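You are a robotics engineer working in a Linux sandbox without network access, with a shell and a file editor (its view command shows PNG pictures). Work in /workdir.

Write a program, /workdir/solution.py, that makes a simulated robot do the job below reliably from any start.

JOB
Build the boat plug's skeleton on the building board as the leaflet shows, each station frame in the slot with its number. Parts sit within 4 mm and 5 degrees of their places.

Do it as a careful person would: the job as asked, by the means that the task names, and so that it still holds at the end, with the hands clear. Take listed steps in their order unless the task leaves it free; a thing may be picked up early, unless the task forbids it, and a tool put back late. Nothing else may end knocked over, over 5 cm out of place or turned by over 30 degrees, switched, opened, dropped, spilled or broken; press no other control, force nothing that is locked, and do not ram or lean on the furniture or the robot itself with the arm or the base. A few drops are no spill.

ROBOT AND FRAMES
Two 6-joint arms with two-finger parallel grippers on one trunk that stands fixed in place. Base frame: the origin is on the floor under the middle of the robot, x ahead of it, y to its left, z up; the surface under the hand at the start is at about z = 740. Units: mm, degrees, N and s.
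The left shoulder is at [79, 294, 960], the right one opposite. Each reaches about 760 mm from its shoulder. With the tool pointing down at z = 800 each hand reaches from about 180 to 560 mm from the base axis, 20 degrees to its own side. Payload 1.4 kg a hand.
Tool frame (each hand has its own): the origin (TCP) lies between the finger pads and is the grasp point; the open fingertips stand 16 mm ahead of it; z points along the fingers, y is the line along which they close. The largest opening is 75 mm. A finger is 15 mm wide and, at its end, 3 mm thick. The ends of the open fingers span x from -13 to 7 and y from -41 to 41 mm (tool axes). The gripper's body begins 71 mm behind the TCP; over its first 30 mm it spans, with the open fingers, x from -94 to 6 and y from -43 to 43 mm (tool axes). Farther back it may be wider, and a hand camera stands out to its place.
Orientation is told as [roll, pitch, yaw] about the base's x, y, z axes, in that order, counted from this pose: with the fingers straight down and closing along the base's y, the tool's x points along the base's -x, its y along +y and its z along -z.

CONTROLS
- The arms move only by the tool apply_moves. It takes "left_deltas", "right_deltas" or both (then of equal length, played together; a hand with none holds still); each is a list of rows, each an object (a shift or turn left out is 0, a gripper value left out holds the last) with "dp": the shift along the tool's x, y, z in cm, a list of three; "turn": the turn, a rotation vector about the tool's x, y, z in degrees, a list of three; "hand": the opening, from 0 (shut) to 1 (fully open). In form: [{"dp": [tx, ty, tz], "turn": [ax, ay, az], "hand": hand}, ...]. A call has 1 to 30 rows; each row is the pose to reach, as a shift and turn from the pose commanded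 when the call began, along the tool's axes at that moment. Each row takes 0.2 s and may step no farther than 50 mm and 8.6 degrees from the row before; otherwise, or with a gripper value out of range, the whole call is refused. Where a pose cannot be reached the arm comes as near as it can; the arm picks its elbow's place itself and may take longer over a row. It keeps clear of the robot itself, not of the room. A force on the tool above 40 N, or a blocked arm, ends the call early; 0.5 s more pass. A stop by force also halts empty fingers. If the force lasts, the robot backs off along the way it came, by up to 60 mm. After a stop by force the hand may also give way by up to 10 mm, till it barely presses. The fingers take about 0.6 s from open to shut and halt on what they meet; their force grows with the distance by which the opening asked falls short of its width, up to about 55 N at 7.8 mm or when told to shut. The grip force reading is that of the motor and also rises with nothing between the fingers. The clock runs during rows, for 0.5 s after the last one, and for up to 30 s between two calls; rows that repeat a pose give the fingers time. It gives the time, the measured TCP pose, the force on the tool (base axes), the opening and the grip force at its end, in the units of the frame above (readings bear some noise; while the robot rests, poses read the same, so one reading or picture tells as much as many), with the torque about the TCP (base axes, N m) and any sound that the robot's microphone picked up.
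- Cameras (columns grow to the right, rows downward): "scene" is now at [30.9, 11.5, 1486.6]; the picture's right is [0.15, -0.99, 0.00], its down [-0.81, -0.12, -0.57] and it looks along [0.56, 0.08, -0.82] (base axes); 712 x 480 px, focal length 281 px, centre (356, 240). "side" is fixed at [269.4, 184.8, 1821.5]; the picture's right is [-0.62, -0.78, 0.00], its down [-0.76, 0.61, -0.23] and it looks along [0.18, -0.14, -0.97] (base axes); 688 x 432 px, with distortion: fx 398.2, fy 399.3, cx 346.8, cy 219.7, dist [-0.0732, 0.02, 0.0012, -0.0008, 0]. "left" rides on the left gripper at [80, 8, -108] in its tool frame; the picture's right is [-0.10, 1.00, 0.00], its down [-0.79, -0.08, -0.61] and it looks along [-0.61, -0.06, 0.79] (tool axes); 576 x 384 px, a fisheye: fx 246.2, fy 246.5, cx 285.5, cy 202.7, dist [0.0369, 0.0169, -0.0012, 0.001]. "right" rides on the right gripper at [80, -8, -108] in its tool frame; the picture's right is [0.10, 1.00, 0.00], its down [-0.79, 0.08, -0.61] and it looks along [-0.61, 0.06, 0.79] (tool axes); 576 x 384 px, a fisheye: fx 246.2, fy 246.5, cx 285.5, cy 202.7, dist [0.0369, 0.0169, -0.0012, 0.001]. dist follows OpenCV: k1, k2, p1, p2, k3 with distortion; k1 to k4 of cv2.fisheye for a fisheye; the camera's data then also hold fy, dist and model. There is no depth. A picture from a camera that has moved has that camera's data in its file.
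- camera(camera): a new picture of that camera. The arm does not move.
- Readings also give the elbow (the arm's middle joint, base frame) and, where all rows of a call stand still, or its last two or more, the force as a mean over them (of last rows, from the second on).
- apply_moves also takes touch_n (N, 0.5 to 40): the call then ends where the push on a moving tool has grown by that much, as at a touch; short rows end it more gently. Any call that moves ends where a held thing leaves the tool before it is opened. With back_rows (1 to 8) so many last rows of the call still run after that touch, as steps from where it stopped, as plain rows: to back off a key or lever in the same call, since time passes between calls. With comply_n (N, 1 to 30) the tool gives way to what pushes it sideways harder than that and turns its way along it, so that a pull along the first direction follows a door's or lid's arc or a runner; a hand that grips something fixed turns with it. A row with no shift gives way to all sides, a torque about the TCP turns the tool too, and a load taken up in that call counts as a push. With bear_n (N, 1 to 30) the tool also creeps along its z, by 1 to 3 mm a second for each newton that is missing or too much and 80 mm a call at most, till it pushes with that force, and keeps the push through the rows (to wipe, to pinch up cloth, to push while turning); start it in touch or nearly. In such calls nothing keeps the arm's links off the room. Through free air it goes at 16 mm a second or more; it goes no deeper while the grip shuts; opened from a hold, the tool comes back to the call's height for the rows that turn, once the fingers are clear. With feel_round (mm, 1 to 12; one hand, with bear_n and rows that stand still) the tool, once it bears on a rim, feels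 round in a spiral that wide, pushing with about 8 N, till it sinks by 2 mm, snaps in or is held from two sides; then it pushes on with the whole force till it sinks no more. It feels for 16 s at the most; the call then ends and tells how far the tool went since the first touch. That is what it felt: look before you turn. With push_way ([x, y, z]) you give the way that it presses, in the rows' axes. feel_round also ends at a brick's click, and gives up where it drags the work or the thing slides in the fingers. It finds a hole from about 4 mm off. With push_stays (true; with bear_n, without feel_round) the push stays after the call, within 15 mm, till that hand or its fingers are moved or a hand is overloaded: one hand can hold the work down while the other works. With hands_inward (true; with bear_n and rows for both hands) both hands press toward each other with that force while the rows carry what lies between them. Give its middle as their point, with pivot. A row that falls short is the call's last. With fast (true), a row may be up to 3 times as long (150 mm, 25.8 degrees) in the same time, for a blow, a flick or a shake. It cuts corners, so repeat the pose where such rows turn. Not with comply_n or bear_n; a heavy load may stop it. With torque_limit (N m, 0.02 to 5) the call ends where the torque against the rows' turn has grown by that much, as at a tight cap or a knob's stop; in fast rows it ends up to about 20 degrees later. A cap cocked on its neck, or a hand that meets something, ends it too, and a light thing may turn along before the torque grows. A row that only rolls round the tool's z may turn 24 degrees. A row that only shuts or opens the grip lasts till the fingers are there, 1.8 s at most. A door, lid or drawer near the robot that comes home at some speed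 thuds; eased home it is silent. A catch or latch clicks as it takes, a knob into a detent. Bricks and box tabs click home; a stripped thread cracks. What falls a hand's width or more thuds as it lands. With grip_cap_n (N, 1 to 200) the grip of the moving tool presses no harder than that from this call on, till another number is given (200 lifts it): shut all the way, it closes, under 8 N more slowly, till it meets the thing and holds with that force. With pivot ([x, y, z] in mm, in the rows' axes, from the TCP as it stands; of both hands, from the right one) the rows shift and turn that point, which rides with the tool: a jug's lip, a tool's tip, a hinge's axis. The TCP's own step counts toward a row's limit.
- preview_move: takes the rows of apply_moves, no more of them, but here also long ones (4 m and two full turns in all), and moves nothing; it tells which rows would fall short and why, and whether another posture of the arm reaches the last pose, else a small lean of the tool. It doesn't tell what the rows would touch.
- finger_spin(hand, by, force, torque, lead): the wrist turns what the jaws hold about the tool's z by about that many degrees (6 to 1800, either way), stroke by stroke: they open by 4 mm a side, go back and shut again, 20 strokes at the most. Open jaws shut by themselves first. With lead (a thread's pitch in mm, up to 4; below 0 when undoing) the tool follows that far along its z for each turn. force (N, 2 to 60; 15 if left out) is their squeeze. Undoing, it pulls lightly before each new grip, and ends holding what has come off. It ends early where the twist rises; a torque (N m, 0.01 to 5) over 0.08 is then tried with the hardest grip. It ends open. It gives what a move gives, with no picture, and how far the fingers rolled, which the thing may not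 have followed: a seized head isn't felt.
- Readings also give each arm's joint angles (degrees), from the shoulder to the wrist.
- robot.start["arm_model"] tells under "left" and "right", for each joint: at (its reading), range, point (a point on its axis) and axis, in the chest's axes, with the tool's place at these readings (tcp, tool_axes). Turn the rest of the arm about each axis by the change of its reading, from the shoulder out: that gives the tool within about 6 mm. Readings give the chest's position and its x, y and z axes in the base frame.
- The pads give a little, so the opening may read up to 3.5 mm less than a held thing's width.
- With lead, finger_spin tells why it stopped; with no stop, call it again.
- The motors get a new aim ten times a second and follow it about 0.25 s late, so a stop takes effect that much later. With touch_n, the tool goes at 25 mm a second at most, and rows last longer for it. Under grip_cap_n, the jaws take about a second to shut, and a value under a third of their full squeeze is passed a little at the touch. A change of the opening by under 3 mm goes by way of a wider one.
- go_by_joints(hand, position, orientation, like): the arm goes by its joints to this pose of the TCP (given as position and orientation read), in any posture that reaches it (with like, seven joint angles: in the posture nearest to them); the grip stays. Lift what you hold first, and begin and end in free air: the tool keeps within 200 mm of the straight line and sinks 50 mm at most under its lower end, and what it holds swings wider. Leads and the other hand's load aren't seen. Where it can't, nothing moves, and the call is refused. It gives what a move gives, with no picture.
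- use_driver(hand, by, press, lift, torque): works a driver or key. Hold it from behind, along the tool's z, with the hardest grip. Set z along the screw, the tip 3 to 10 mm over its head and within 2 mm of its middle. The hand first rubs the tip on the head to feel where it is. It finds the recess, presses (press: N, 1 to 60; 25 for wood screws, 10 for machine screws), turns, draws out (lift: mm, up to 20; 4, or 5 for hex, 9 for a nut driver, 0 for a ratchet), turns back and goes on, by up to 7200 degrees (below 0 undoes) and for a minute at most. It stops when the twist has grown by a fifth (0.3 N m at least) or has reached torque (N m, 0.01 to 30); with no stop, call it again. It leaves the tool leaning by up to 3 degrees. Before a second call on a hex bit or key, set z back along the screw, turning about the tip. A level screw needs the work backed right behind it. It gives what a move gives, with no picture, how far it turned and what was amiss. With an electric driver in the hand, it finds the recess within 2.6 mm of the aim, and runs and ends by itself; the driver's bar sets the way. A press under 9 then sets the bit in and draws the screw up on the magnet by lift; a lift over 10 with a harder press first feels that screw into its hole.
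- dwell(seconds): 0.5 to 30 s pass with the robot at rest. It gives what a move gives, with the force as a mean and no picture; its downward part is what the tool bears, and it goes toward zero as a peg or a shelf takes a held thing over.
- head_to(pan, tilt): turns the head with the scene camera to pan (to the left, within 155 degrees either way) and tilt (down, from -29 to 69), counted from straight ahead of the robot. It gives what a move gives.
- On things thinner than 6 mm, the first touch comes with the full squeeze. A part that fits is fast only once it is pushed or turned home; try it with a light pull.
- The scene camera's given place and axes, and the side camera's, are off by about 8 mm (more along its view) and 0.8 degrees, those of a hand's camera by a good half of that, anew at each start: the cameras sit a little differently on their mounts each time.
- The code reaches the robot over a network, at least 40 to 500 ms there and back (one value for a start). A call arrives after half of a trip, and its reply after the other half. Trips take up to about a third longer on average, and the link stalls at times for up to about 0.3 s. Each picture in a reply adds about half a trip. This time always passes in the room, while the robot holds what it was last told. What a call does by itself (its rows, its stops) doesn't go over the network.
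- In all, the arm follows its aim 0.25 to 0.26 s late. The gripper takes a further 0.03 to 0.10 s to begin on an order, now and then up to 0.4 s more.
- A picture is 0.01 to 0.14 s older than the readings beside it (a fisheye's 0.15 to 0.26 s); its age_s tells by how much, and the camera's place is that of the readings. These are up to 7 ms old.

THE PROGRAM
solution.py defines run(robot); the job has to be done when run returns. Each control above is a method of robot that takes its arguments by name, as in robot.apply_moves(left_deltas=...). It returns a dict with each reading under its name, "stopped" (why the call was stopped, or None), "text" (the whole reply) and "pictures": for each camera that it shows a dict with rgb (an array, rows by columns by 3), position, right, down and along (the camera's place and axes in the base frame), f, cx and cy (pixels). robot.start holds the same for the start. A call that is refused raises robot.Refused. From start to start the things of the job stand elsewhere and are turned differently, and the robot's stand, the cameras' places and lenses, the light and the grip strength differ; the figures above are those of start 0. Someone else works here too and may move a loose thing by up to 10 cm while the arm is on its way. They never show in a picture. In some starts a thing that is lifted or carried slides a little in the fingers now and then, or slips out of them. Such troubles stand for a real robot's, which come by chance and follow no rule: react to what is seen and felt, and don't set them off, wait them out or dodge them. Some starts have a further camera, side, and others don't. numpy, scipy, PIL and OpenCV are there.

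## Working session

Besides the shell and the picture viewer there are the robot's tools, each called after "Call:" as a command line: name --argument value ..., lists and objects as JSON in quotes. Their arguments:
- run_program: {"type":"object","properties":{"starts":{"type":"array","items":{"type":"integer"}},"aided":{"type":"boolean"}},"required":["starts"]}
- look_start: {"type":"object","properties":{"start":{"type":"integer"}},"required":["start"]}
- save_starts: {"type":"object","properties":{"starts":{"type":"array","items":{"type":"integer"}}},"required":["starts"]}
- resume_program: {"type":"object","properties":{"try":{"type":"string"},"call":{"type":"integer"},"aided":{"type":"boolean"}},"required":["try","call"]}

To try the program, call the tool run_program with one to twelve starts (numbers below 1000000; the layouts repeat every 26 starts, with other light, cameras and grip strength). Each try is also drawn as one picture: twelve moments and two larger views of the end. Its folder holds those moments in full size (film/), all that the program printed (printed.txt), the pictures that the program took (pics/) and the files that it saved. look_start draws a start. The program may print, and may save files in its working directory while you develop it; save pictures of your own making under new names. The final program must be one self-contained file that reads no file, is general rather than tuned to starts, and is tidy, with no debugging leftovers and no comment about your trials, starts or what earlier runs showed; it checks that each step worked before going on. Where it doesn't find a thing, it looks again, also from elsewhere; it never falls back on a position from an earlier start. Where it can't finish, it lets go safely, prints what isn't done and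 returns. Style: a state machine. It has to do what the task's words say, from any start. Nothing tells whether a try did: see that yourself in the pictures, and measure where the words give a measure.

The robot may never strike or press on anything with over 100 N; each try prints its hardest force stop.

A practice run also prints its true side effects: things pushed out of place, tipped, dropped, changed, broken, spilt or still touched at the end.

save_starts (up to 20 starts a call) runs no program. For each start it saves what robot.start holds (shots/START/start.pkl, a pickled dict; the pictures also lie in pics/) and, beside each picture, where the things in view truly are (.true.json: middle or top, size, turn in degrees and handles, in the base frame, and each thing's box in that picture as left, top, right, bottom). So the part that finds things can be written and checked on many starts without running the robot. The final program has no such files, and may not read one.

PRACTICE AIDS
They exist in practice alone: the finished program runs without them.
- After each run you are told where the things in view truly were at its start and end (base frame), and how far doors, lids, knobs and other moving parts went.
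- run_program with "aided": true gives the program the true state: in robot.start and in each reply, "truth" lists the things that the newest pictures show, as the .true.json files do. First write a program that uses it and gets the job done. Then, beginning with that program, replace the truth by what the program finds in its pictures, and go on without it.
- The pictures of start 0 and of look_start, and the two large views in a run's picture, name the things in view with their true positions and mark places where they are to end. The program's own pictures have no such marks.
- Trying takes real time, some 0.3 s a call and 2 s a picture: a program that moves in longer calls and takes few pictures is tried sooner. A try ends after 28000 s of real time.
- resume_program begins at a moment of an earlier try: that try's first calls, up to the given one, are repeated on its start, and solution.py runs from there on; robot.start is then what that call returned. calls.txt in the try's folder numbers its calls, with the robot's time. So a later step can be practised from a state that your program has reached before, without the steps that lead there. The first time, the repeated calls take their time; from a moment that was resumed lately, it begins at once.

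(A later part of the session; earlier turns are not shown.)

```bash
cd /workdir && cat src/g_plan.py
```

```text
# ---------------------------------------------------------------------------
# Parts, grips and planning
# ---------------------------------------------------------------------------

X_AXIS, Y_AXIS, Z_AXIS = np.eye(3)
ALL_ROUND = range(-180, 180, 10)
PAD = np.array([0.0, 0.0, 9.0])
FULL_OPENING, MEETING_GAP, SAG = 75.0, 110.0, 22.0
DECK = (166, 436, 852)
GAPS = (2, 6, 12, 24)
GAP_COSTS = np.array([np.inf, 7, 2.5, 0.5, 0])


class Setback(Exception):
    """Something did not go as planned."""


@dataclasses.dataclass
class Grips:
    """Ways to hold a part: the tool's pose on the part before and after the fingers close."""

    entry: np.ndarray
    hold: np.ndarray
    width: np.ndarray
    opening: np.ndarray
    cost: np.ndarray

    def __getitem__(self, index):
        return Grips(*(field[index] for field in vars(self).values()))

    @staticmethod
    def joined(some):
        return Grips(*(np.concatenate(field) for field in zip(*(vars(grips).values() for grips in some))))


def grips_at(shape, pinches, angles=ALL_ROUND, rooms=(22,)):
    """Grips round some pinches (point, closing axis, width, cost) at which only the pads meet the part.

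    The fingers come open by each of `rooms` beyond the width.
    """
    found = []
    for (point, axis, width, cost), sign, room in itertools.product(pinches, (1, -1), rooms):
        ahead = -X_AXIS if axis[2] else -UP
        R = np.c_[np.cross(sign * axis, ahead), sign * axis, ahead] @ about(1, np.array(angles))
        holds, opening = pose(point - R @ PAD, R), min(width + room, FULL_OPENING)
        x, y, z = np.moveaxis(carry(inv(holds), shape.cloud(10 if len(rooms) == 1 else 3)), -1, 0)
        back, outer = (np.interp(z, FINGER[:, 0], FINGER[:, k]) for k in (1, 3))
        gaps = np.maximum.reduce([z - 16, x - 6, back - x, np.abs(y) - opening / 2 - outer])
        gaps = np.where(np.abs(y) > width / 2 + 3, gaps, np.inf).min(1)
        palm = ((z < -50) & (x > -102) & (x < 15)) | ((z < -82) & (x > 0) & (x < 108))
        free, costs = (gaps > 1) & ~palm.any(1), cost + (22 - room) / 4 + np.maximum(5 - gaps, 0)
        found.append(Grips(holds, holds, np.full(len(holds), width), np.full(len(holds), opening), costs)[free])
    return Grips.joined(found)


def askew(grips, T, turns):
    """Grips that come at a free-standing part a little off square; it turns to the pads as they close."""
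    pads = grips.hold[:, :3, :] @ np.r_[PAD, 1]
    upright = np.tile(T[2, :3], (len(pads), 1))
    level = unit(np.cross(grips.hold[:, :3, 1], upright))
    variants = []
    for axes, angle in [(upright, a) for a in turns] + [(level, a) for a in (-21, -14, -7, 7, 14, 21)]:
        R = Rotation.from_rotvec(axes * angle, degrees=True).as_matrix()
        entry = pose(pads - (R @ pads[..., None])[..., 0], R) @ grips.hold
        wider, cost = (0.7 * abs(angle), abs(angle) / 5) if axes is upright else (0, angle ** 2 / 50)
        variants.append(dataclasses.replace(grips, entry=entry, cost=grips.cost + 3 + cost,
                                            opening=np.minimum(grips.opening + wider, FULL_OPENING)))
    return Grips.joined(variants)


class Part:
    """A part of the kit. `pose` is where it was last seen; `depth` is how far it goes into its seat.

    Its `grips` can put it into the seat; its `spare_grips` only pick it up when it has fallen over.
    """

    def __init__(self, name, shape, colour, depth, pinches, spare_pinches, angles=ALL_ROUND):
        self.name, self.shape, self.colour, self.depth = name, shape, colour, depth
        self.grips = grips_at(shape, pinches, angles)
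        self.spare_grips = grips_at(shape, spare_pinches, rooms=(22, 9))
        self.foot = shape.vertices[shape.vertices[:, 2] < 0.1]
        self.slender, self.flat = shape.high[1] > 100, pinches[0][2] < 20
        self.pose, self.slotted, self.seated, self.fallen = None, False, False, False
        self.failed_entries, self.misses = [], 0

    def slide(self, distance):
        """The step by which a slender part slides along its own length."""
        bend = STRINGER_BEND * (self.shape is STRINGER)
        return np.array([-bend * distance ** 2, distance, 0, 0, 0, math.degrees(2 * bend * distance)])

    def distrust(self, grips):
        """What these grips cost for being like some that have failed."""
        near = (0.3, 0.3, 0.3, 10)
        return sum(4 * (np.abs(grips.entry - entry) < near).all((1, 2)) for entry in self.failed_entries)


def make_frame(k):
    faces = (-3.5, 3.5)
    lobe, lobe_height = side_notch(k)[0] - KEEL_GAP / 2, FRAME_SIZES[k][1] / 2 + 28
    spare = [((0, y, z), X_AXIS, 60, 0) for y in faces for z in (6, 10)]
    spare += [((s * (KEEL_GAP + lobe) / 2, y, lobe_height), X_AXIS, lobe, 3) for s in (1, -1) for y in faces]
    spare += [((x, 0, z), Y_AXIS, 12, 2) for x, z in ((0, 12), (-38, 29), (38, 29), (-18, 58), (18, 58))]
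    pinches = [((x, 0, z), Y_AXIS, 12, abs(x) / 3) for x in (0, -12, 12, -24, 24) for z in (33, 43)]
    return Part(f"frame {k + 1}", FRAMES[k], "brown", 17, pinches, spare)


def make_strips():
    """The two stringers and the keel batten."""
    stops, leans, faces = np.arange(-124, 125, 4), range(-60, 61, 5), (-3, 3)
    across = {y: unit(np.array([1, 2 * STRINGER_BEND * y, 0])) for y in stops}
    pinches = [((-STRINGER_BEND * y * y, y, z), across[y], 12, abs(y) / 20 + (z - 9)) for y in stops for z in (9, 11.5)]
    spare = [((x - STRINGER_BEND * y * y, y, 7), Z_AXIS, 14, abs(y) / 20) for y in stops[::6] for x in faces]
    strips = [Part("stringer", STRINGER, "pine", 31, pinches, spare, leans) for _ in range(2)]
    pinches = [((0, y, z), X_AXIS, 12, abs(y) / 20 + (z - 12) / 3)
               for y in stops for z in (12, 17) if abs(y) + 8 * z < 230]
    heights = {y: np.interp(y, *BATTEN_TOP.T) for y in (-110, -80, -55, -5, 34, 60, 85, 110)}
    spare = [((x, y, h / 2), Z_AXIS, h, abs(y) / 20) for y, h in heights.items() for x in faces]
    spare += [((0, y, 6), X_AXIS, 12, abs(y) / 20) for y in heights]
    return strips + [Part("keel batten", BATTEN, "mahogany", 28, pinches, spare, leans)]


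def make_parts():
    faces = (-3.5, 3.5)
    bow = Part("bow block", BOW, "green", 17, [((0, -8.1, z), Y_AXIS, 50, abs(z - 36) / 4) for z in (34, 38, 43)],
               [((0, y, 9), X_AXIS, 27.6, 0) for y in (-6, 6)] + [((x, 0, 9), Y_AXIS, 34, 0) for x in (-5, 5)]
               + [((0, 8, 33), Z_AXIS, 66, 4)])
    stern = Part("stern block", STERN, "green", 17,
                 [((x, 0, z), Y_AXIS, 30, abs(x) / 10) for x in (0, -20, 20) for z in (36, 44)],
                 [((0, y, 9), X_AXIS, 50, 0) for y in (-6, 6)] + [((0, y, 33), Z_AXIS, 65, 4) for y in (-4, 4)]
                 + [((x, 0, z), Y_AXIS, 30, 1) for x, z in ((0, 11), (-36, 30), (36, 30))])
    rudder = Part("rudder", RUDDER, "blue", 12, [((0, y, z), X_AXIS, 12, abs(y) / 8) for y in (3, 8) for z in (18, 26)],
                  [((x, 11, 21), Z_AXIS, 42, 0) for x in faces] + [((x, 0, 7), Y_AXIS, 37.8, 0) for x in faces])
    fin = Part("fin", FIN, "red", 12, [((0, y, z), X_AXIS, 12, abs(y) / 8) for y in (0, -12, 12, 24) for z in (22, 32)],
               [((x, y, 27.5), Z_AXIS, 55, abs(y) / 20) for x in faces for y in (-2, 12, 26)])
    return [bow, stern, *map(make_frame, range(len(FRAMES))), *make_strips(), rudder, fin]


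@dataclasses.dataclass(eq=False)
class Step:
    """A place to fill with one of some parts. It is told in the frame of the board, or of the part in `base`."""

    choice: list
    place: np.ndarray
    base: "Step" = None
    filled: Part = None


def make_steps(parts):
    """The leaflet's steps in their order."""
    bow, stern, *frames, first, second, batten, rudder, fin = parts
    notch, keel = SLOT_FLOOR + SIDE_NOTCH, Step([batten], pose((0, 0, SLOT_FLOOR + KEEL_NOTCH)))
    return [Step([bow], pose((0, BOW_POCKET, SLOT_FLOOR))), Step([stern], pose((0, STERN_POCKET, SLOT_FLOOR))),
            *(Step([frame], pose((0, y, SLOT_FLOOR))) for frame, y in zip(frames, STATIONS)),
            Step([first, second], pose((55.9, -1.3, notch), (0, 0, -2.97))),
            Step([first, second], pose((-55.9, -1.3, notch), (0, 0, 182.97))),
            keel, Step([rudder], pose((0, np.mean(RUDDER_PINS), 14)), keel),
            Step([fin], pose((0, np.mean(FIN_PINS), 28)), keel)]


class Obstacles:
    """Height maps of what stands on the table, grown by each of the gaps."""

    def __init__(self, things):
        top = np.zeros(GRID_SIZE, np.float32)
        for shape, T in things:
            points = carry(T, shape.cloud(1.5 if shape is not LEAFLET else 4))
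            np.maximum.at(top, cells(points), points[:, 2].astype(np.float32))
        self.heights = np.dstack([grown(top, gap) + gap for gap in GAPS])

    def room(self, points, floor=TABLE + 0.9):
        """For each cloud of points, how many of the gaps it keeps."""
        clear = (points[..., 2:] > self.heights[cells(points)]).all(-2).sum(-1)
        return clear * (points[..., 2].min(-1) > floor)

    def rise(self, points, deck_edge):
        """For each cloud of points, how far it has to rise to keep the widest gap; over things, even if it sags."""
        ground = np.where(points[..., 0] < deck_edge, DECK[2], TABLE) + GAPS[-1]
        return (np.maximum(ground, self.heights[cells(points)][..., -1] + SAG) + 1 - points[..., 2]).max(-1)


def body_room(points):
    """As Obstacles.room, for the robot's own deck and the feet of its arms."""
    x, y, z = points[..., 0], np.abs(points[..., 1]), points[..., 2]
    deck = np.maximum.reduce([x - DECK[0], y - DECK[1], z - DECK[2]])
    feet = np.maximum(np.hypot(x - 60, y - 300) - 62, z - 1040)
    return np.searchsorted(GAPS, np.minimum(deck, feet).min(-1))


def lift_height(part, T, tools):
    """How far the tool rises from a grip to have its tips above the part, or the part out of its seat."""
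    top = carry(T, part.shape.vertices)[:, 2].max()
    return np.maximum(top - tools[..., 2, :] @ (0, 0, 16, 1) + 16, part.depth + 14)


def hovering(part, T, tools):
    """The poses, clear of the part, from which the open fingers go straight on to these."""
    return backed(tools, np.minimum(lift_height(part, T, tools) / np.maximum(-tools[..., 2, 2], 0.1), 90))


def lean_of(T):
    """The angle between a tool's or a camera's z and straight down."""
    return np.degrees(np.arccos(np.clip(-T[..., 2, 2], -1, 1)))


def reach_costs(calibration, part, T, tools):
    """What it costs the arm to get to these tool poses; infinite where it cannot."""
    postures, margin = calibration.joints(tools)
    for clear in (shifted(tools, UP * lift_height(part, T, tools)[..., None]), hovering(part, T, tools)):
        margin = np.minimum(margin, calibration.joints(clear)[1] + 2)
    lean, gaze = lean_of(tools), lean_of(tools @ calibration.nominal)
    cost = 0.4 * np.maximum(14 - margin, 0) + 0.02 * np.maximum(54 - postures[..., 2], 0) ** 2
    cost += 0.03 * lean + 0.3 * np.maximum(lean - 42, 0) + 0.08 * np.maximum(gaze - 52, 0)
    return np.where((margin > 3) & (lean < 82), cost, np.inf)


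def with_room(cost, calibration, tools, openings, obstacles):
    """The costs of some tool poses, with those of tight room round the gripper added."""
    for opening in np.unique(openings[np.isfinite(cost)]):
        cloud = gripper_cloud(opening)
        chosen = np.flatnonzero(np.isfinite(cost) & (openings == opening))
        for some in np.array_split(chosen, 1 + len(chosen) // 200):
            as_read = forward(calibration.side, calibration.joints(tools[some])[0])
            cost[some] += GAP_COSTS[obstacles.room(carry(tools[some], cloud))]
            cost[some] += GAP_COSTS[body_room(carry(as_read, cloud))] / 2
    return cost


@dataclasses.dataclass
class Plan:
    """One move of a part: to its seat (`final`), to a spot on the table, or into the other hand's `next_grip`."""

    cost: float
    hand: str
    part: Part
    grip: Grips
    target: np.ndarray
    final: bool = False
    next_grip: Grips = None


def cheapest(plans):
    return min((plan for plan in plans if plan and np.isfinite(plan.cost)), key=lambda plan: plan.cost, default=None)


class Planner:
    """Chooses the hand and grip for a part and, where one grip will not do, a way to change grips.

    A part that is not yet `due` is only stood aside.
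    """

    RELAY_COST, MEETING_COST = 14, 36

    def __init__(self, calibrations, part, goal, due, obstacles, area):
        self.calibrations, self.part, self.goal, self.due = calibrations, part, goal, due
        self.obstacles, self.area = obstacles, area

    def leaving(self, hand, grips, T):
        calibration, tools = self.calibrations[hand], T @ grips.hold
        return with_room(reach_costs(calibration, self.part, T, tools), calibration, tools,
                         np.minimum(grips.width + 12, grips.opening), self.obstacles)

    def taking(self, hand, grips, T):
        calibration, tools = self.calibrations[hand], T @ grips.entry
        cost = grips.cost + self.part.distrust(grips) + reach_costs(calibration, self.part, T, tools)
        return with_room(cost, calibration, tools, grips.opening, self.obstacles)

    def plan(self):
        """The cheapest plan from where the part lies, or None."""
        part, best = self.part, None
        grips, choices = part.grips, [part.grips]
        if not part.slotted and (part.flat or not part.fallen):
            turns = () if part.shape is BOW else (-40, -20, 20, 40)
            choices.append(askew(grips[::3 if part.slender else 1], part.pose, turns))
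        choices.append(dataclasses.replace(grips, opening=grips.width + 8, cost=grips.cost + 4))
        for grips in choices + [part.spare_grips] * part.fallen:
            if best is None or best.cost > 2.5 * self.RELAY_COST:
                takings = {hand: (grips, self.taking(hand, grips, part.pose)) for hand in SIDES}
                best = cheapest([best, self.onward(takings, grips is not part.spare_grips)])
        return best

    def onward(self, takings, to_seat, passing=True):
        """The cheapest plan that starts with one of these grips, given for each hand with their costs."""
        takings = {hand: (grips[np.isfinite(cost)], cost[np.isfinite(cost)])
                   for hand, (grips, cost) in takings.items() if np.isfinite(cost).any()}
        best = cheapest(self.seatings(takings)) if to_seat and self.due else None
        for least, plans in [(self.RELAY_COST + 4, self.relays)] + [(self.MEETING_COST + 8, self.meetings)] * passing:
            if takings and (best is None or best.cost > least):
                best = cheapest([best, *plans(takings)])
        return best

    def seatings(self, takings):
        for hand, (grips, cost) in takings.items():
            cost = cost + self.leaving(hand, grips, self.goal)
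            yield Plan(cost.min(), hand, self.part, grips[cost.argmin()], self.goal, True)

    def spots(self, attitude):
        """Poses of the part on free table, turned about the vertical from an attitude, with the cost of tight room."""
        (x0, y0), (x1, y1) = self.area
        shape = self.part.shape
        axes = np.arange(x0, x1, 10), np.arange(y0, y1, 20), np.arange(0, 360, 15)
        grid = np.stack(np.meshgrid(*axes), -1).reshape(-1, 3)
        poses = pose(np.c_[grid[:, :2], np.full(len(grid), TABLE)], about(2, grid[:, 2])) @ attitude
        corners = carry(poses, list(itertools.product(*zip(shape.low, shape.high))))[..., :2]
        poses = poses[((corners > (x0, y0)) & (corners < (x1, y1))).all((1, 2))]
        poses = np.random.default_rng(0).permutation(poses)[:5000]
        room = np.concatenate([self.obstacles.room(carry(some, shape.cloud(10)), 0)
                               for some in np.array_split(poses, 20)])
        return poses[room > 1], 1.5 * GAP_COSTS[room[room > 1]]

    @staticmethod
    def shortlist(grips, cost, count=18):
        """The cheapest grips, mixed from those that face one way and the other."""
        closing, pointing = grips.hold[:, :3, 1], grips.hold[:, :3, 2]
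        facing = np.round(closing * 0.8) @ (1, 3, 9) + 27 * np.round(pointing * 1.3) @ (1, 5, 25)
        order = np.argsort(cost)
        rank = np.array([np.sum(facing[order[:n]] == facing[k]) for n, k in enumerate(order[:600])])
        chosen = order[:600][np.argsort(cost[order[:600]] + 0.8 * rank)[:count]]
        chosen = chosen[np.isfinite(cost[chosen])]
        return grips[chosen], cost[chosen]

    def relays(self, takings):
        part, (spots, spot_cost) = self.part, self.spots(pose(turn=UP * yaw_of(self.goal)))
        firsts = {hand: self.shortlist(*taking) for hand, taking in takings.items()}
        seconds = {hand: self.shortlist(part.grips, part.grips.cost + self.leaving(hand, part.grips, self.goal))
                   for hand in SIDES}
        seconds = {hand: choice for hand, choice in seconds.items() if len(choice[1])}
        if not seconds or not len(spots):
            return []
        rough = spot_cost + sum(
            np.min([(cost + reach_costs(self.calibrations[hand], part, spots[0], spots[:, None] @ grips.hold)).min(1)
                    for hand, (grips, cost) in choices.items()], 0) for choices in (firsts, seconds))
        plans = []
        for n in np.argsort(rough)[:60]:
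            if not np.isfinite(rough[n]) or (plans and rough[n] + self.RELAY_COST > min(p.cost for p in plans)):
                break
            rest = min((cost - grips.cost + self.taking(hand, grips, spots[n])).min()
                       for hand, (grips, cost) in seconds.items())
            for hand, (grips, cost) in firsts.items():
                cost = cost + self.leaving(hand, grips, spots[n]) + rest + spot_cost[n] + self.RELAY_COST
                plans.append(Plan(cost.min(), hand, part, grips[cost.argmin()], spots[n]))
        return plans

    def layings(self, hand, grip):
        """Plans that lay a load down on free table as it is held; the flatter it lies, the cheaper."""
        shape, calibration = self.part.shape, self.calibrations[hand]
        for lean in range(-50, 51, 10):
            attitude = tool_pose(np.zeros(3), (0, lean, 0)) @ inv(grip.hold)
            middle, low = carry(attitude, shape.middle), carry(attitude, shape.vertices)[:, 2].min()
            spots, cost = (field[:500] for field in self.spots(shifted(attitude, -np.r_[middle[:2], low])))
            if len(spots):
                cost = cost + middle[2] - low + np.maximum(self.area[0, 0] + 80 - spots[:, 0, 3], 0) / 10
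                cost += reach_costs(calibration, self.part, spots[0], spots @ grip.hold)
                cost = with_room(cost, calibration, spots @ grip.hold, np.full(len(cost), grip.opening), self.obstacles)
                yield Plan(cost.min(), hand, self.part, grip, spots[cost.argmin()])

    def meetings(self, takings):
        """Plans that pass the part to the other hand in the air."""
        part = self.part
        standing = np.where(lean_of(part.grips.hold) < 45, self.RELAY_COST + 6, np.inf)
        for hand, taking in takings.items():
            seconds = part.grips[::7 if part.slender else 1]
            rest = part.grips.cost + np.minimum(self.leaving(OTHER_HAND[hand], part.grips, self.goal), standing)
            rest = rest[::7 if part.slender else 1] + part.distrust(seconds)
            seconds, rest = seconds[np.isfinite(rest)], rest[np.isfinite(rest)]
            clouds = carry(seconds.hold, gripper_cloud(seconds.opening[0]))
            firsts, costs = self.shortlist(*taking, 10)
            for n, cost in enumerate(costs):
                grip = firsts[n]
                held = cKDTree(carry(grip.hold, gripper_cloud(round(grip.width + 5))))
                apart = held.query(clouds, distance_upper_bound=30)[0].min(1)
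                wrists = np.linalg.norm((backed(seconds.hold, 170) - backed(grip.hold, 170))[:, :3, 3], axis=1)
                close = 2 * GAP_COSTS[np.searchsorted(GAPS, apart - 4) * (wrists > 200)]
                yield self.meeting(hand, grip, *self.shortlist(seconds, cost + rest + close + self.MEETING_COST))

    def meeting(self, hand, grip, seconds, costs):
        """The best place for one hand to hold the part out, and the other to take it by one of `seconds`."""
        giver, taker = self.calibrations[hand], self.calibrations[OTHER_HAND[hand]]
        draws = np.random.default_rng(0).uniform((270, -90, 890, -85, -60, -170), (420, 90, 990, 30, 50, 60), (1500, 6))
        tools = tool_pose(draws[:, :3], draws[:, 3:] * (giver.side, 1, giver.side))
        poses, others = tools @ inv(grip.hold), (tools @ inv(grip.hold))[:, None] @ seconds.hold

        def strain(calibration, T):
            margin = np.minimum(calibration.joints(T)[1], calibration.joints(backed(T, MEETING_GAP))[1] + 5)
            return np.where(margin > 8, 0.3 * np.maximum(25 - margin, 0) + (lean_of(T) / 40) ** 2, np.inf)

        def way_in(calibration, T):
            return np.linspace(park_posture(calibration.side), calibration.joints(backed(T, MEETING_GAP))[0], 10)

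        total = costs + strain(giver, tools)[:, None] + strain(taker, others)
        for n, k in zip(*np.unravel_index(np.argsort(total, axis=None)[:60], total.shape)):
            if not np.isfinite(total[n, k]):
                break
            points = np.r_[carry(poses[n], self.part.shape.cloud(10)), carry(tools[n], gripper_cloud(FULL_OPENING)),
                           carry(others[n, k], gripper_cloud(FULL_OPENING))]
            sides = ((giver, tools[n]), (taker, others[n, k]))
            gap = min(arms_gap(a.side, way_in(a, A), b.joints(B)[0]).min() for (a, A), (b, B) in (sides, sides[::-1]))
            if gap > 0 and min(self.obstacles.room(points), body_room(points)) == len(GAPS):
                return Plan(total[n, k], hand, self.part, grip, poses[n], next_grip=seconds[k])
        return None
```

```bash
cd /workdir && cat src/j_build.py
```

```text
# ---------------------------------------------------------------------------
# The job, as a state machine: each state does one thing and gives back the next state
# ---------------------------------------------------------------------------

# Views of the left hand, as (offset from a thing, orientation); the right hand's are mirrored.
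BOARD_VIEWS = (((-50, 110, 200), (0, -12, 0)), ((-40, 10, 150), (-12, -22, -45)),
               ((-20, 190, 150), (-22, -5, 35)), ((-90, 130, 140), (12, -30, -10)))
RACK_VIEWS = (((-70, -50, 170), (0, -15, 0)), ((-90, 40, 170), (0, -20, 0)), ((-60, -110, 150), (0, -15, 30)))
TABLE_VIEWS = (((-30, 150, 220), (0, -25, 0)), ((-30, 400, 220), (0, -25, 15)),
               ((-200, 430, 210), (0, 5, 15)), ((-190, 130, 210), (0, 5, -25)))
HEAD_AIMS = ((0, 58), (25, 54), (-25, 54), (0, 47))
LANES = np.array([155, 110])
MOST_SETBACKS, MOST_MOVES, MOST_ATTEMPTS = 20, 90, 4


class Builder:
    """`arm` is at work; `watcher` is the other arm. `leads` lists the parts that need a close look."""

    def __init__(self, robot):
        self.link, self.bench = Link(robot), Bench()
        self.arms = {hand: Arm(self.link, hand) for hand in SIDES}
        self.arm, self.watcher = self.arms.values()
        self.plan, self.setbacks, self.moves, self.attempts = None, 0, 0, 0
        self.searched, self.reviewed, self.leads = False, True, []

    def run(self, state):
        while state:
            try:
                state = state()
            except Setback as trouble:
                print(f"Setback: {trouble}.")
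                self.setbacks += 1
                state = self.recover if self.setbacks <= MOST_SETBACKS + 3 else self.finish

    # Helpers of the states

    @property
    def step(self):
        return next((step for step in self.bench.steps if not step.filled), None)

    def use(self, hand):
        """Makes this arm the working one, with the other out of its way."""
        if self.arm.hand != hand:
            self.watcher.park(self.bench.obstacles())
            self.arm, self.watcher = self.watcher, self.arm
        self.watcher.park(self.bench.obstacles())
        return self.arm

    def view(self):
        return HandView(self.bench, self.arm, self.watcher)

    def view_from(self, thing, offset, angles, opening=FULL_OPENING):
        arm, side = self.arm, self.arm.side
        T = tool_pose(thing[:3, 3] + np.multiply(offset, (1, side, 1)), np.multiply(angles, (side, 1, side)))
        arm.travel(arm.within_reach(T), self.bench.obstacles(), opening)
        return self.view()

    def side_view(self):
        """The watcher's view of the work, placed by the board; or None."""
        view = None if self.watcher.parked else HandView(self.bench, self.watcher, self.arm)
        return view if view and view.sight_board() else None

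    def planner(self, part, *without):
        bench, calibrations = self.bench, {hand: arm.calibration for hand, arm in self.arms.items()}
        step = next(step for step in bench.steps if part in step.choice and not step.filled)
        obstacles = bench.obstacles(part, *without)
        return Planner(calibrations, part, bench.goal(step), step is self.step, obstacles, bench.area)

    def check_hold(self):
        if not self.arm.check_hold():
            raise Setback(f"the {self.plan.part.name} has slipped out of the fingers")

    def check_slide(self):
        slide = between(self.plan.grip.hold, self.arm.hold)
        if max(np.linalg.norm(slide[:3]), np.linalg.norm(slide[3:])) > 15:
            raise Setback(f"the {self.plan.part.name} has slid in the fingers")

    def look_at_load(self):
        """Measures the load; tells whether it is seen."""
        self.check_hold()
        seen = self.view().sight_load()
        self.check_slide()
        return seen

    def replan(self, to_seat):
        """Plans anew for the load, as it is seen to be held. One that is not seen may hang lower than thought."""
        self.check_hold()
        arm, view, planner = self.arm, self.view(), self.planner(self.arm.load)
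        if not view.sight_load() and not to_seat:
            arm.held = inv(view.camera) @ shifted(arm.load_pose, -SAG * UP)
        grip = dataclasses.replace(arm.grip, hold=arm.hold)
        passing = not self.plan.next_grip and self.setbacks <= MOST_SETBACKS
        return (planner.onward({arm.hand: (grip[None], np.zeros(1))}, to_seat, passing)
                or cheapest(planner.layings(arm.hand, grip)))

    def look_at_seat(self, pressed=False):
        """Measures the load and its place; gives both their poses."""
        self.check_hold()
        arm, view, step = self.arm, self.view(), self.step
        if not view.sight_board(pressed):
            raise Setback("the board is not to be seen")
        seen, side_view = view.sight_load(), self.side_view()
        T = side_view and side_view.sight_neighbours_load(view.camera @ arm.held)
        if T is not None:
            arm.held = inv(view.camera) @ T
        elif not seen:
            raise Setback(f"the {arm.load.name} is not to be seen in the fingers")
        self.check_slide()
        if step.base:
            (side_view or view).sight_seated(step.base.filled, self.bench.goal(step.base))
        return view.camera @ arm.held, self.bench.goal(step)

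    # Getting to know the table

    def begin(self):
        """Raises both hands clear of the things on the table."""
        for arm in self.arms.values():
            arm.shift(UP * max(0, TABLE + 220 - arm.tool[2, 3]))
        return self.survey

    def survey(self):
        """Looks over the table with the head's camera, the arms aside."""
        bench = self.bench
        for arm in (self.watcher, self.arm):
            arm.park(bench.obstacles())
        if self.setbacks > MOST_SETBACKS:
            return self.finish
        missing, racks_found = bench.loose(), False
        for pan, tilt in HEAD_AIMS:
            if np.abs(np.subtract(self.link.readings["head pan, tilt"], (pan, tilt))).max() > 2:
                self.link.call("head_to", pan=pan, tilt=tilt)
            view = HeadView(bench, self.link)
            if view.placed:
                if bench.leaflet is None:
                    view.find_leaflet()
                racks_found, missing = view.find_racks(), view.find(missing)
                if racks_found and bench.area is None:
                    view.find_area()
                if racks_found and not missing:
                    break
        if not racks_found:
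            raise Setback("the board or a rack is not to be seen")
        return self.calibrate

    def calibrate(self):
        """Each arm looks at the board from several postures, to learn where its hand truly is."""
        for arm in self.arms.values():
            if arm.calibrated:
                continue
            self.use(arm.hand)
            sightings = 0
            for n, (offset, angles) in enumerate(BOARD_VIEWS):
                view = self.view_from(self.bench.board, offset, angles, 30 if n else FULL_OPENING)
                if n < 2:
                    view.sight_fingers()
                sightings += view.sight_board()
            if sightings < 3:
                raise Setback(f"the {arm.hand} camera does not make out the board")
            arm.calibrated = True
        return self.read_racks

    def read_racks(self):
        """Learns which frame stands in which slot of the racks."""
        for rack in sorted(self.bench.unread_racks, key=lambda T: T[1, 3]):
            self.use("left" if rack[1, 3] > self.bench.board[1, 3] else "right")
            for offset, angles in RACK_VIEWS:
                view = self.view_from(rack, offset, angles)
                view.sight_board()
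                if view.read_rack(rack):
                    break
            else:
                raise Setback("the frames in a rack cannot be told apart")
        return self.choose

    def search(self):
        """Looks with the hands' cameras for the parts that the head's camera does not show standing."""
        bench, views = self.bench, []
        for hand, (offset, angles) in itertools.product((self.arm.hand, self.watcher.hand), TABLE_VIEWS):
            missing = [part for part in bench.loose() if part.pose is None]
            if missing:
                views = views or [HeadView(bench, self.link)]
                self.use(hand)
                views.append(self.view_from(bench.board, offset, angles))
                views[-1].sight_board()
                views[-1].find(missing)
        for part in (part for part in bench.loose() if part.pose is None):
            for part.pose in bench.likely_poses(part, views)[:1]:
                self.leads.append(part)
        self.searched = True
        return self.choose

    def examine(self):
        """Looks at a part from all sides, to learn how it lies."""
        bench, part, views = self.bench, self.leads.pop(0), []
        shape, middle = part.shape, carry(part.pose, part.shape.middle)
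        arm = self.use("left" if middle[1] > 0 else "right")
        for posture in arm.looks_at(middle, bench.obstacles()):
            arm.travel(posture, bench.obstacles(), FULL_OPENING)
            views.append(self.view())
            views[-1].sight_board()
        guesses = bench.seats_near(part) + [part.pose] + bench.likely_poses(part, views, middle) if views else []
        part.pose = T = bench.pinpoint(part, views, guesses)
        part.fallen, part.misses = True, 0
        if T is None:
            return self.choose
        if shape is STRINGER and T[2, 2] < 0:
            part.pose = half_turned(shape, T, X_AXIS)
        if shape in FRAMES and T[:3, 0] @ bench.board[:3, 0] < 0:
            part.pose = half_turned(shape, T)
        standing = put_down(shape, part.pose)
        if not bench.seat(part) and np.abs(between(standing, part.pose)).max() < 4:
            part.pose, part.fallen = standing, False
        return self.choose

    def review(self):
        """Looks over the skeleton, and reopens the steps whose parts do not seem to be in place."""
        bench = self.bench
        doubtful = [step for step in bench.steps if step.filled and not bench.covered(step)]
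        for hand, (offset, angles) in itertools.product((self.arm.hand, self.watcher.hand), TABLE_VIEWS[::3]):
            if doubtful:
                self.use(hand)
                view = self.view_from(bench.board, offset, angles)
                view.sight_board()
                doubtful = [step for step in doubtful if not (view.sight_seated(step.filled, bench.goal(step))
                                                              and bench.in_place(step, step.filled))]
        for step in doubtful:
            self.leads.append(step.filled)
            step.filled.seated, step.filled = False, None
        self.reviewed = True
        return self.choose

    # Moving a part

    def choose(self):
        """Plans the next move of the first step that is not done, once it is known how things lie."""
        if self.leads:
            return self.examine
        if not self.searched:
            return self.search
        if not self.reviewed:
            return self.review
        if self.step is None or self.moves > MOST_MOVES:
            return self.finish
        self.moves += 1
        parts = [part for part in self.step.choice if not part.seated and part.pose is not None]
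        if not parts:
            raise Setback(f"the {self.step.choice[0].name} is not to be seen")
        self.plan = cheapest(self.planner(part).plan() for part in parts) or cheapest(
            self.planner(other).plan() for part in parts for other in self.bench.neighbours(part)
            if self.planner(part, other).plan())
        if self.plan is None:
            self.leads += parts
            raise Setback(f"no grip reaches the {parts[0].name}")
        return self.approach

    def approach(self):
        """Brings the open hand before the part and looks at it from there."""
        plan, part, arm = self.plan, self.plan.part, self.use(self.plan.hand)
        expected = part.pose
        entry = expected @ plan.grip.entry
        posture, _ = arm.calibration.joints(hovering(part, expected, entry))
        arm.travel(posture, self.bench.obstacles(), plan.grip.opening)
        view = self.view()
        view.sight_board()
        fit = view.confirm(part)
        if fit is None:
            part.pose, part.slotted, part.misses = None, False, part.misses + 1
            part.fallen |= part.misses > 1
            raise Setback(f"the {part.name} is not where it was")
        part.pose = view.learn_from(fit)
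        if not part.fallen:
            part.pose = levelled(part.pose, expected[2, 3]) if part.slotted else put_down(part.shape, part.pose)
        moved = between(entry, part.pose @ plan.grip.entry)
        if np.linalg.norm(moved[:3]) > 10 or np.linalg.norm(moved[3:]) > (2 if part.slender and not part.fallen else 8):
            self.attempts += 1
            if self.attempts > MOST_ATTEMPTS:
                raise Setback(f"the {part.name} seems to lie elsewhere at each look")
            return self.choose
        return self.grasp

    def grasp(self):
        """Takes the part, lifts it clear and sees how it sits in the fingers."""
        part, grip, arm = self.plan.part, self.plan.grip, self.arm
        T = part.pose
        arm.glide(hovering(part, T, T @ grip.entry))
        arm.close_on(part, T, grip)
        part.pose, part.slotted, part.fallen, part.misses = None, False, False, 0
        arm.glide(shifted(arm.tool, UP * (part.depth + 14)), stride=7)
        self.check_hold()
        view = self.view()
        if view.sight_cocked_load():
            return self.put_back
        view.sight_load()
        self.check_slide()
        return self.carry

    def carry(self):
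        """Takes the load to where the plan has it go."""
        plan, arm = self.plan, self.arm
        over = 0 if plan.next_grip else plan.part.depth + 12
        posture, margin = arm.calibration.joints(shifted(plan.target, UP * over) @ arm.hold)
        if margin < 0:
            raise Setback(f"the {plan.part.name} cannot be carried there as it is held")
        arm.travel(posture, self.bench.obstacles(), lanes=self.bench.board[0, 3] - LANES)
        self.check_hold()
        self.attempts = 0
        return self.watch if plan.final else self.hand_over if plan.next_grip else self.set_down

    def hand_over(self):
        """The other hand takes the load, and the first lets go."""
        giver, taker, part, grip = self.arm, self.watcher, self.plan.part, self.plan.next_grip
        self.look_at_load()
        T = giver.load_pose
        posture, _ = taker.calibration.joints(backed(T @ grip.entry, MEETING_GAP))
        taker.travel(posture, self.bench.obstacles(), grip.opening)
        for gap in (60, 45):
            T = HandView(self.bench, taker, giver).sight_neighbours_load(T, spread_of(3, 3, 3, 1, 1, 1))
            if T is None:
                raise Setback(f"the {part.name} is not to be seen in the other hand")
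            taker.glide(backed(T @ grip.entry, gap))
        taker.close_on(part, T, grip)
        self.arm, self.watcher = taker, giver
        giver.let_go()
        giver.glide(backed(giver.tool, MEETING_GAP))
        giver.park(self.bench.obstacles())
        plan = self.replan(True)
        if plan is None:
            raise Setback(f"the {part.name} cannot be brought anywhere as it is held")
        self.plan = plan
        return self.carry

    def watch(self):
        """Brings the other hand's camera to where it sees a flat load from the side."""
        bench, part = self.bench, self.plan.part
        if part.flat:
            posture = self.watcher.outlook(self.arm, shifted(self.plan.target, UP * part.depth), bench.things())
            if posture is not None:
                things = bench.things() + self.arm.shapes() + [(part.shape, self.arm.load_pose)]
                self.watcher.travel(posture, Obstacles(things), FULL_OPENING)
        return self.align

    def align(self):
        """Brings the load just over its seat."""
        arm, part = self.arm, self.plan.part
        _, goal = self.look_at_seat()
        for _ in range(3):
            if arm.settle(arm.line(shifted(goal, UP * (part.depth + 3)) @ arm.hold)) < 3:
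                break
        self.attempts += 1
        return self.insert

    def insert(self):
        """Bears the load down into its seat; where it sticks or has slid along the keel, eases it to the right spot."""
        arm, part, step = self.arm, self.plan.part, self.step
        oval, lead = np.array([1, 0.3 if part.slender else 1]), 0.0
        arm.press(4, *((28, oval * (1 + self.attempts / 2)) if self.attempts > 1 else (11 + part.depth // 4,)))
        for nudges in range(5):
            T, goal = self.look_at_seat(pressed=True)
            heights = (carry(inv(goal) @ T, part.foot) - part.foot)[:, 2]
            down = heights.mean() < 2.5 and heights.max() < 4
            if down and step.base:
                T, goal = goal, self.bench.board @ self.bench.place(step)
            if down and abs(T[1, 3] - goal[1, 3]) < 1.7 + 0.3 * nudges:
                return self.release
            if nudges == 4 or (nudges > 1 and heights.mean() > part.depth - 5):
                break
            if down:
                lead += 0.6 * (goal[1, 3] - T[1, 3])
            raised_end = np.sign(carry(goal, part.foot)[heights.argmax(), 1] - goal[1, 3]) * part.slender * (not down)
            turn = rotvec(goal @ inv(T)) * (part.slender, 0, 1)
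            target = pose((goal[0, 3], goal[1, 3] + lead - raised_end, T[2, 3] + (0 if down else 3)), turn)
            arm.press(4 + nudges // 2, 22, oval * (1.5 if down else 3), target @ pose(-T[:3, 3]))
        if self.attempts == MOST_ATTEMPTS:
            raise Setback(f"the {part.name} does not go in")
        arm.settle(arm.line(shifted(arm.tool, UP * (part.depth + 14 - heights.min())), 6))
        return self.align

    def set_down(self):
        """Lowers the load on to the table, to take it anew from there."""
        arm, seen = self.arm, self.look_at_load()
        if seen:
            arm.settle(arm.line(shifted(self.plan.target, UP * 3) @ arm.hold), size=1.4)
        arm.press(2, 6 if seen else CALL_ROWS)
        arm.load.fallen = not seen or tilt_of(self.plan.target) > 1
        return self.release

    def release(self):
        """Lets go and draws back."""
        arm, part, final = self.arm, self.plan.part, self.plan.final
        tool, T, self.attempts = arm.tool, arm.load_pose, 0
        part.pose = self.bench.goal(self.step) if final else T if part.fallen else put_down(part.shape, T)
        part.slotted = final
        arm.let_go()
        arm.glide(hovering(part, part.pose, tool), stride=8)
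        if part.fallen:
            raise Setback(f"the {part.name} could not be stood upright")
        return self.inspect if final else self.survey if self.setbacks > MOST_SETBACKS else self.choose

    def inspect(self):
        """Measures the placed part from beside it."""
        arm, part, tool, view = self.arm, self.plan.part, self.arm.tool, self.side_view()
        aside = tool[:3, 1] * np.sign(tool[:3, 1] @ ((60, 300 * arm.side, 0) - tool[:3, 3]))
        shifts = [70 * aside + 25 * UP, 40 * aside + 40 * tool[:3, 0] + 60 * UP]
        while not (view and view.sight_seated(part, self.bench.goal(self.step)) and self.bench.seat(part)):
            if not shifts:
                part.slotted = False
                self.leads.append(part)
                break
            self.use(arm.hand).travel(arm.within_reach(shifted(tool, shifts.pop(0))), self.bench.obstacles())
            view = self.view()
            view.sight_board()
        self.reviewed = self.step is not None
        if not part.seated:
            raise Setback(f"the {part.name} does not seem to sit right")
        return self.survey

    # Setbacks, and the end

    def recover(self):
        """Gets the hands clear, the working one with its load if it still has one."""
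        self.searched, self.reviewed, self.attempts = False, False, 0
        if self.plan:
            part = self.plan.part
            part.failed_entries += [grip.entry for grip in (self.plan.grip, self.plan.next_grip) if grip]
            if part.fallen and part.pose is not None and part not in self.leads:
                self.leads.append(part)
        for arm in (self.watcher, self.arm) if self.plan and self.plan.next_grip else (self.arm, self.watcher):
            arm.get_clear()
        self.watcher.park(self.bench.obstacles())
        if self.arm.load:
            return self.put_back
        self.plan = None
        return self.survey

    def put_back(self):
        """Finds free table for a load that cannot go to its place as it is held."""
        plan = self.replan(False)
        if plan is None and not self.plan.final:
            raise Setback(f"there is no room to put the {self.plan.part.name} down")
        self.plan = plan or self.plan
        return self.carry

    def finish(self):
        """Takes the arms aside and tells how the job stands. A load that is still held is lowered and let go."""
        with contextlib.suppress(Setback):
            if self.arm.load:
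                for _ in range(3):
                    self.arm.press(2, CALL_ROWS)
                self.arm.let_go()
                self.arm.get_clear()
            for arm in (self.watcher, self.arm):
                arm.park(self.bench.obstacles())
        left = [step.choice[0].name for step in self.bench.steps if not step.filled]
        print(f"Not in place: {', '.join(left)}." if left else "The skeleton is built.")


def run(robot):
    builder = Builder(robot)
    builder.run(builder.begin)
```

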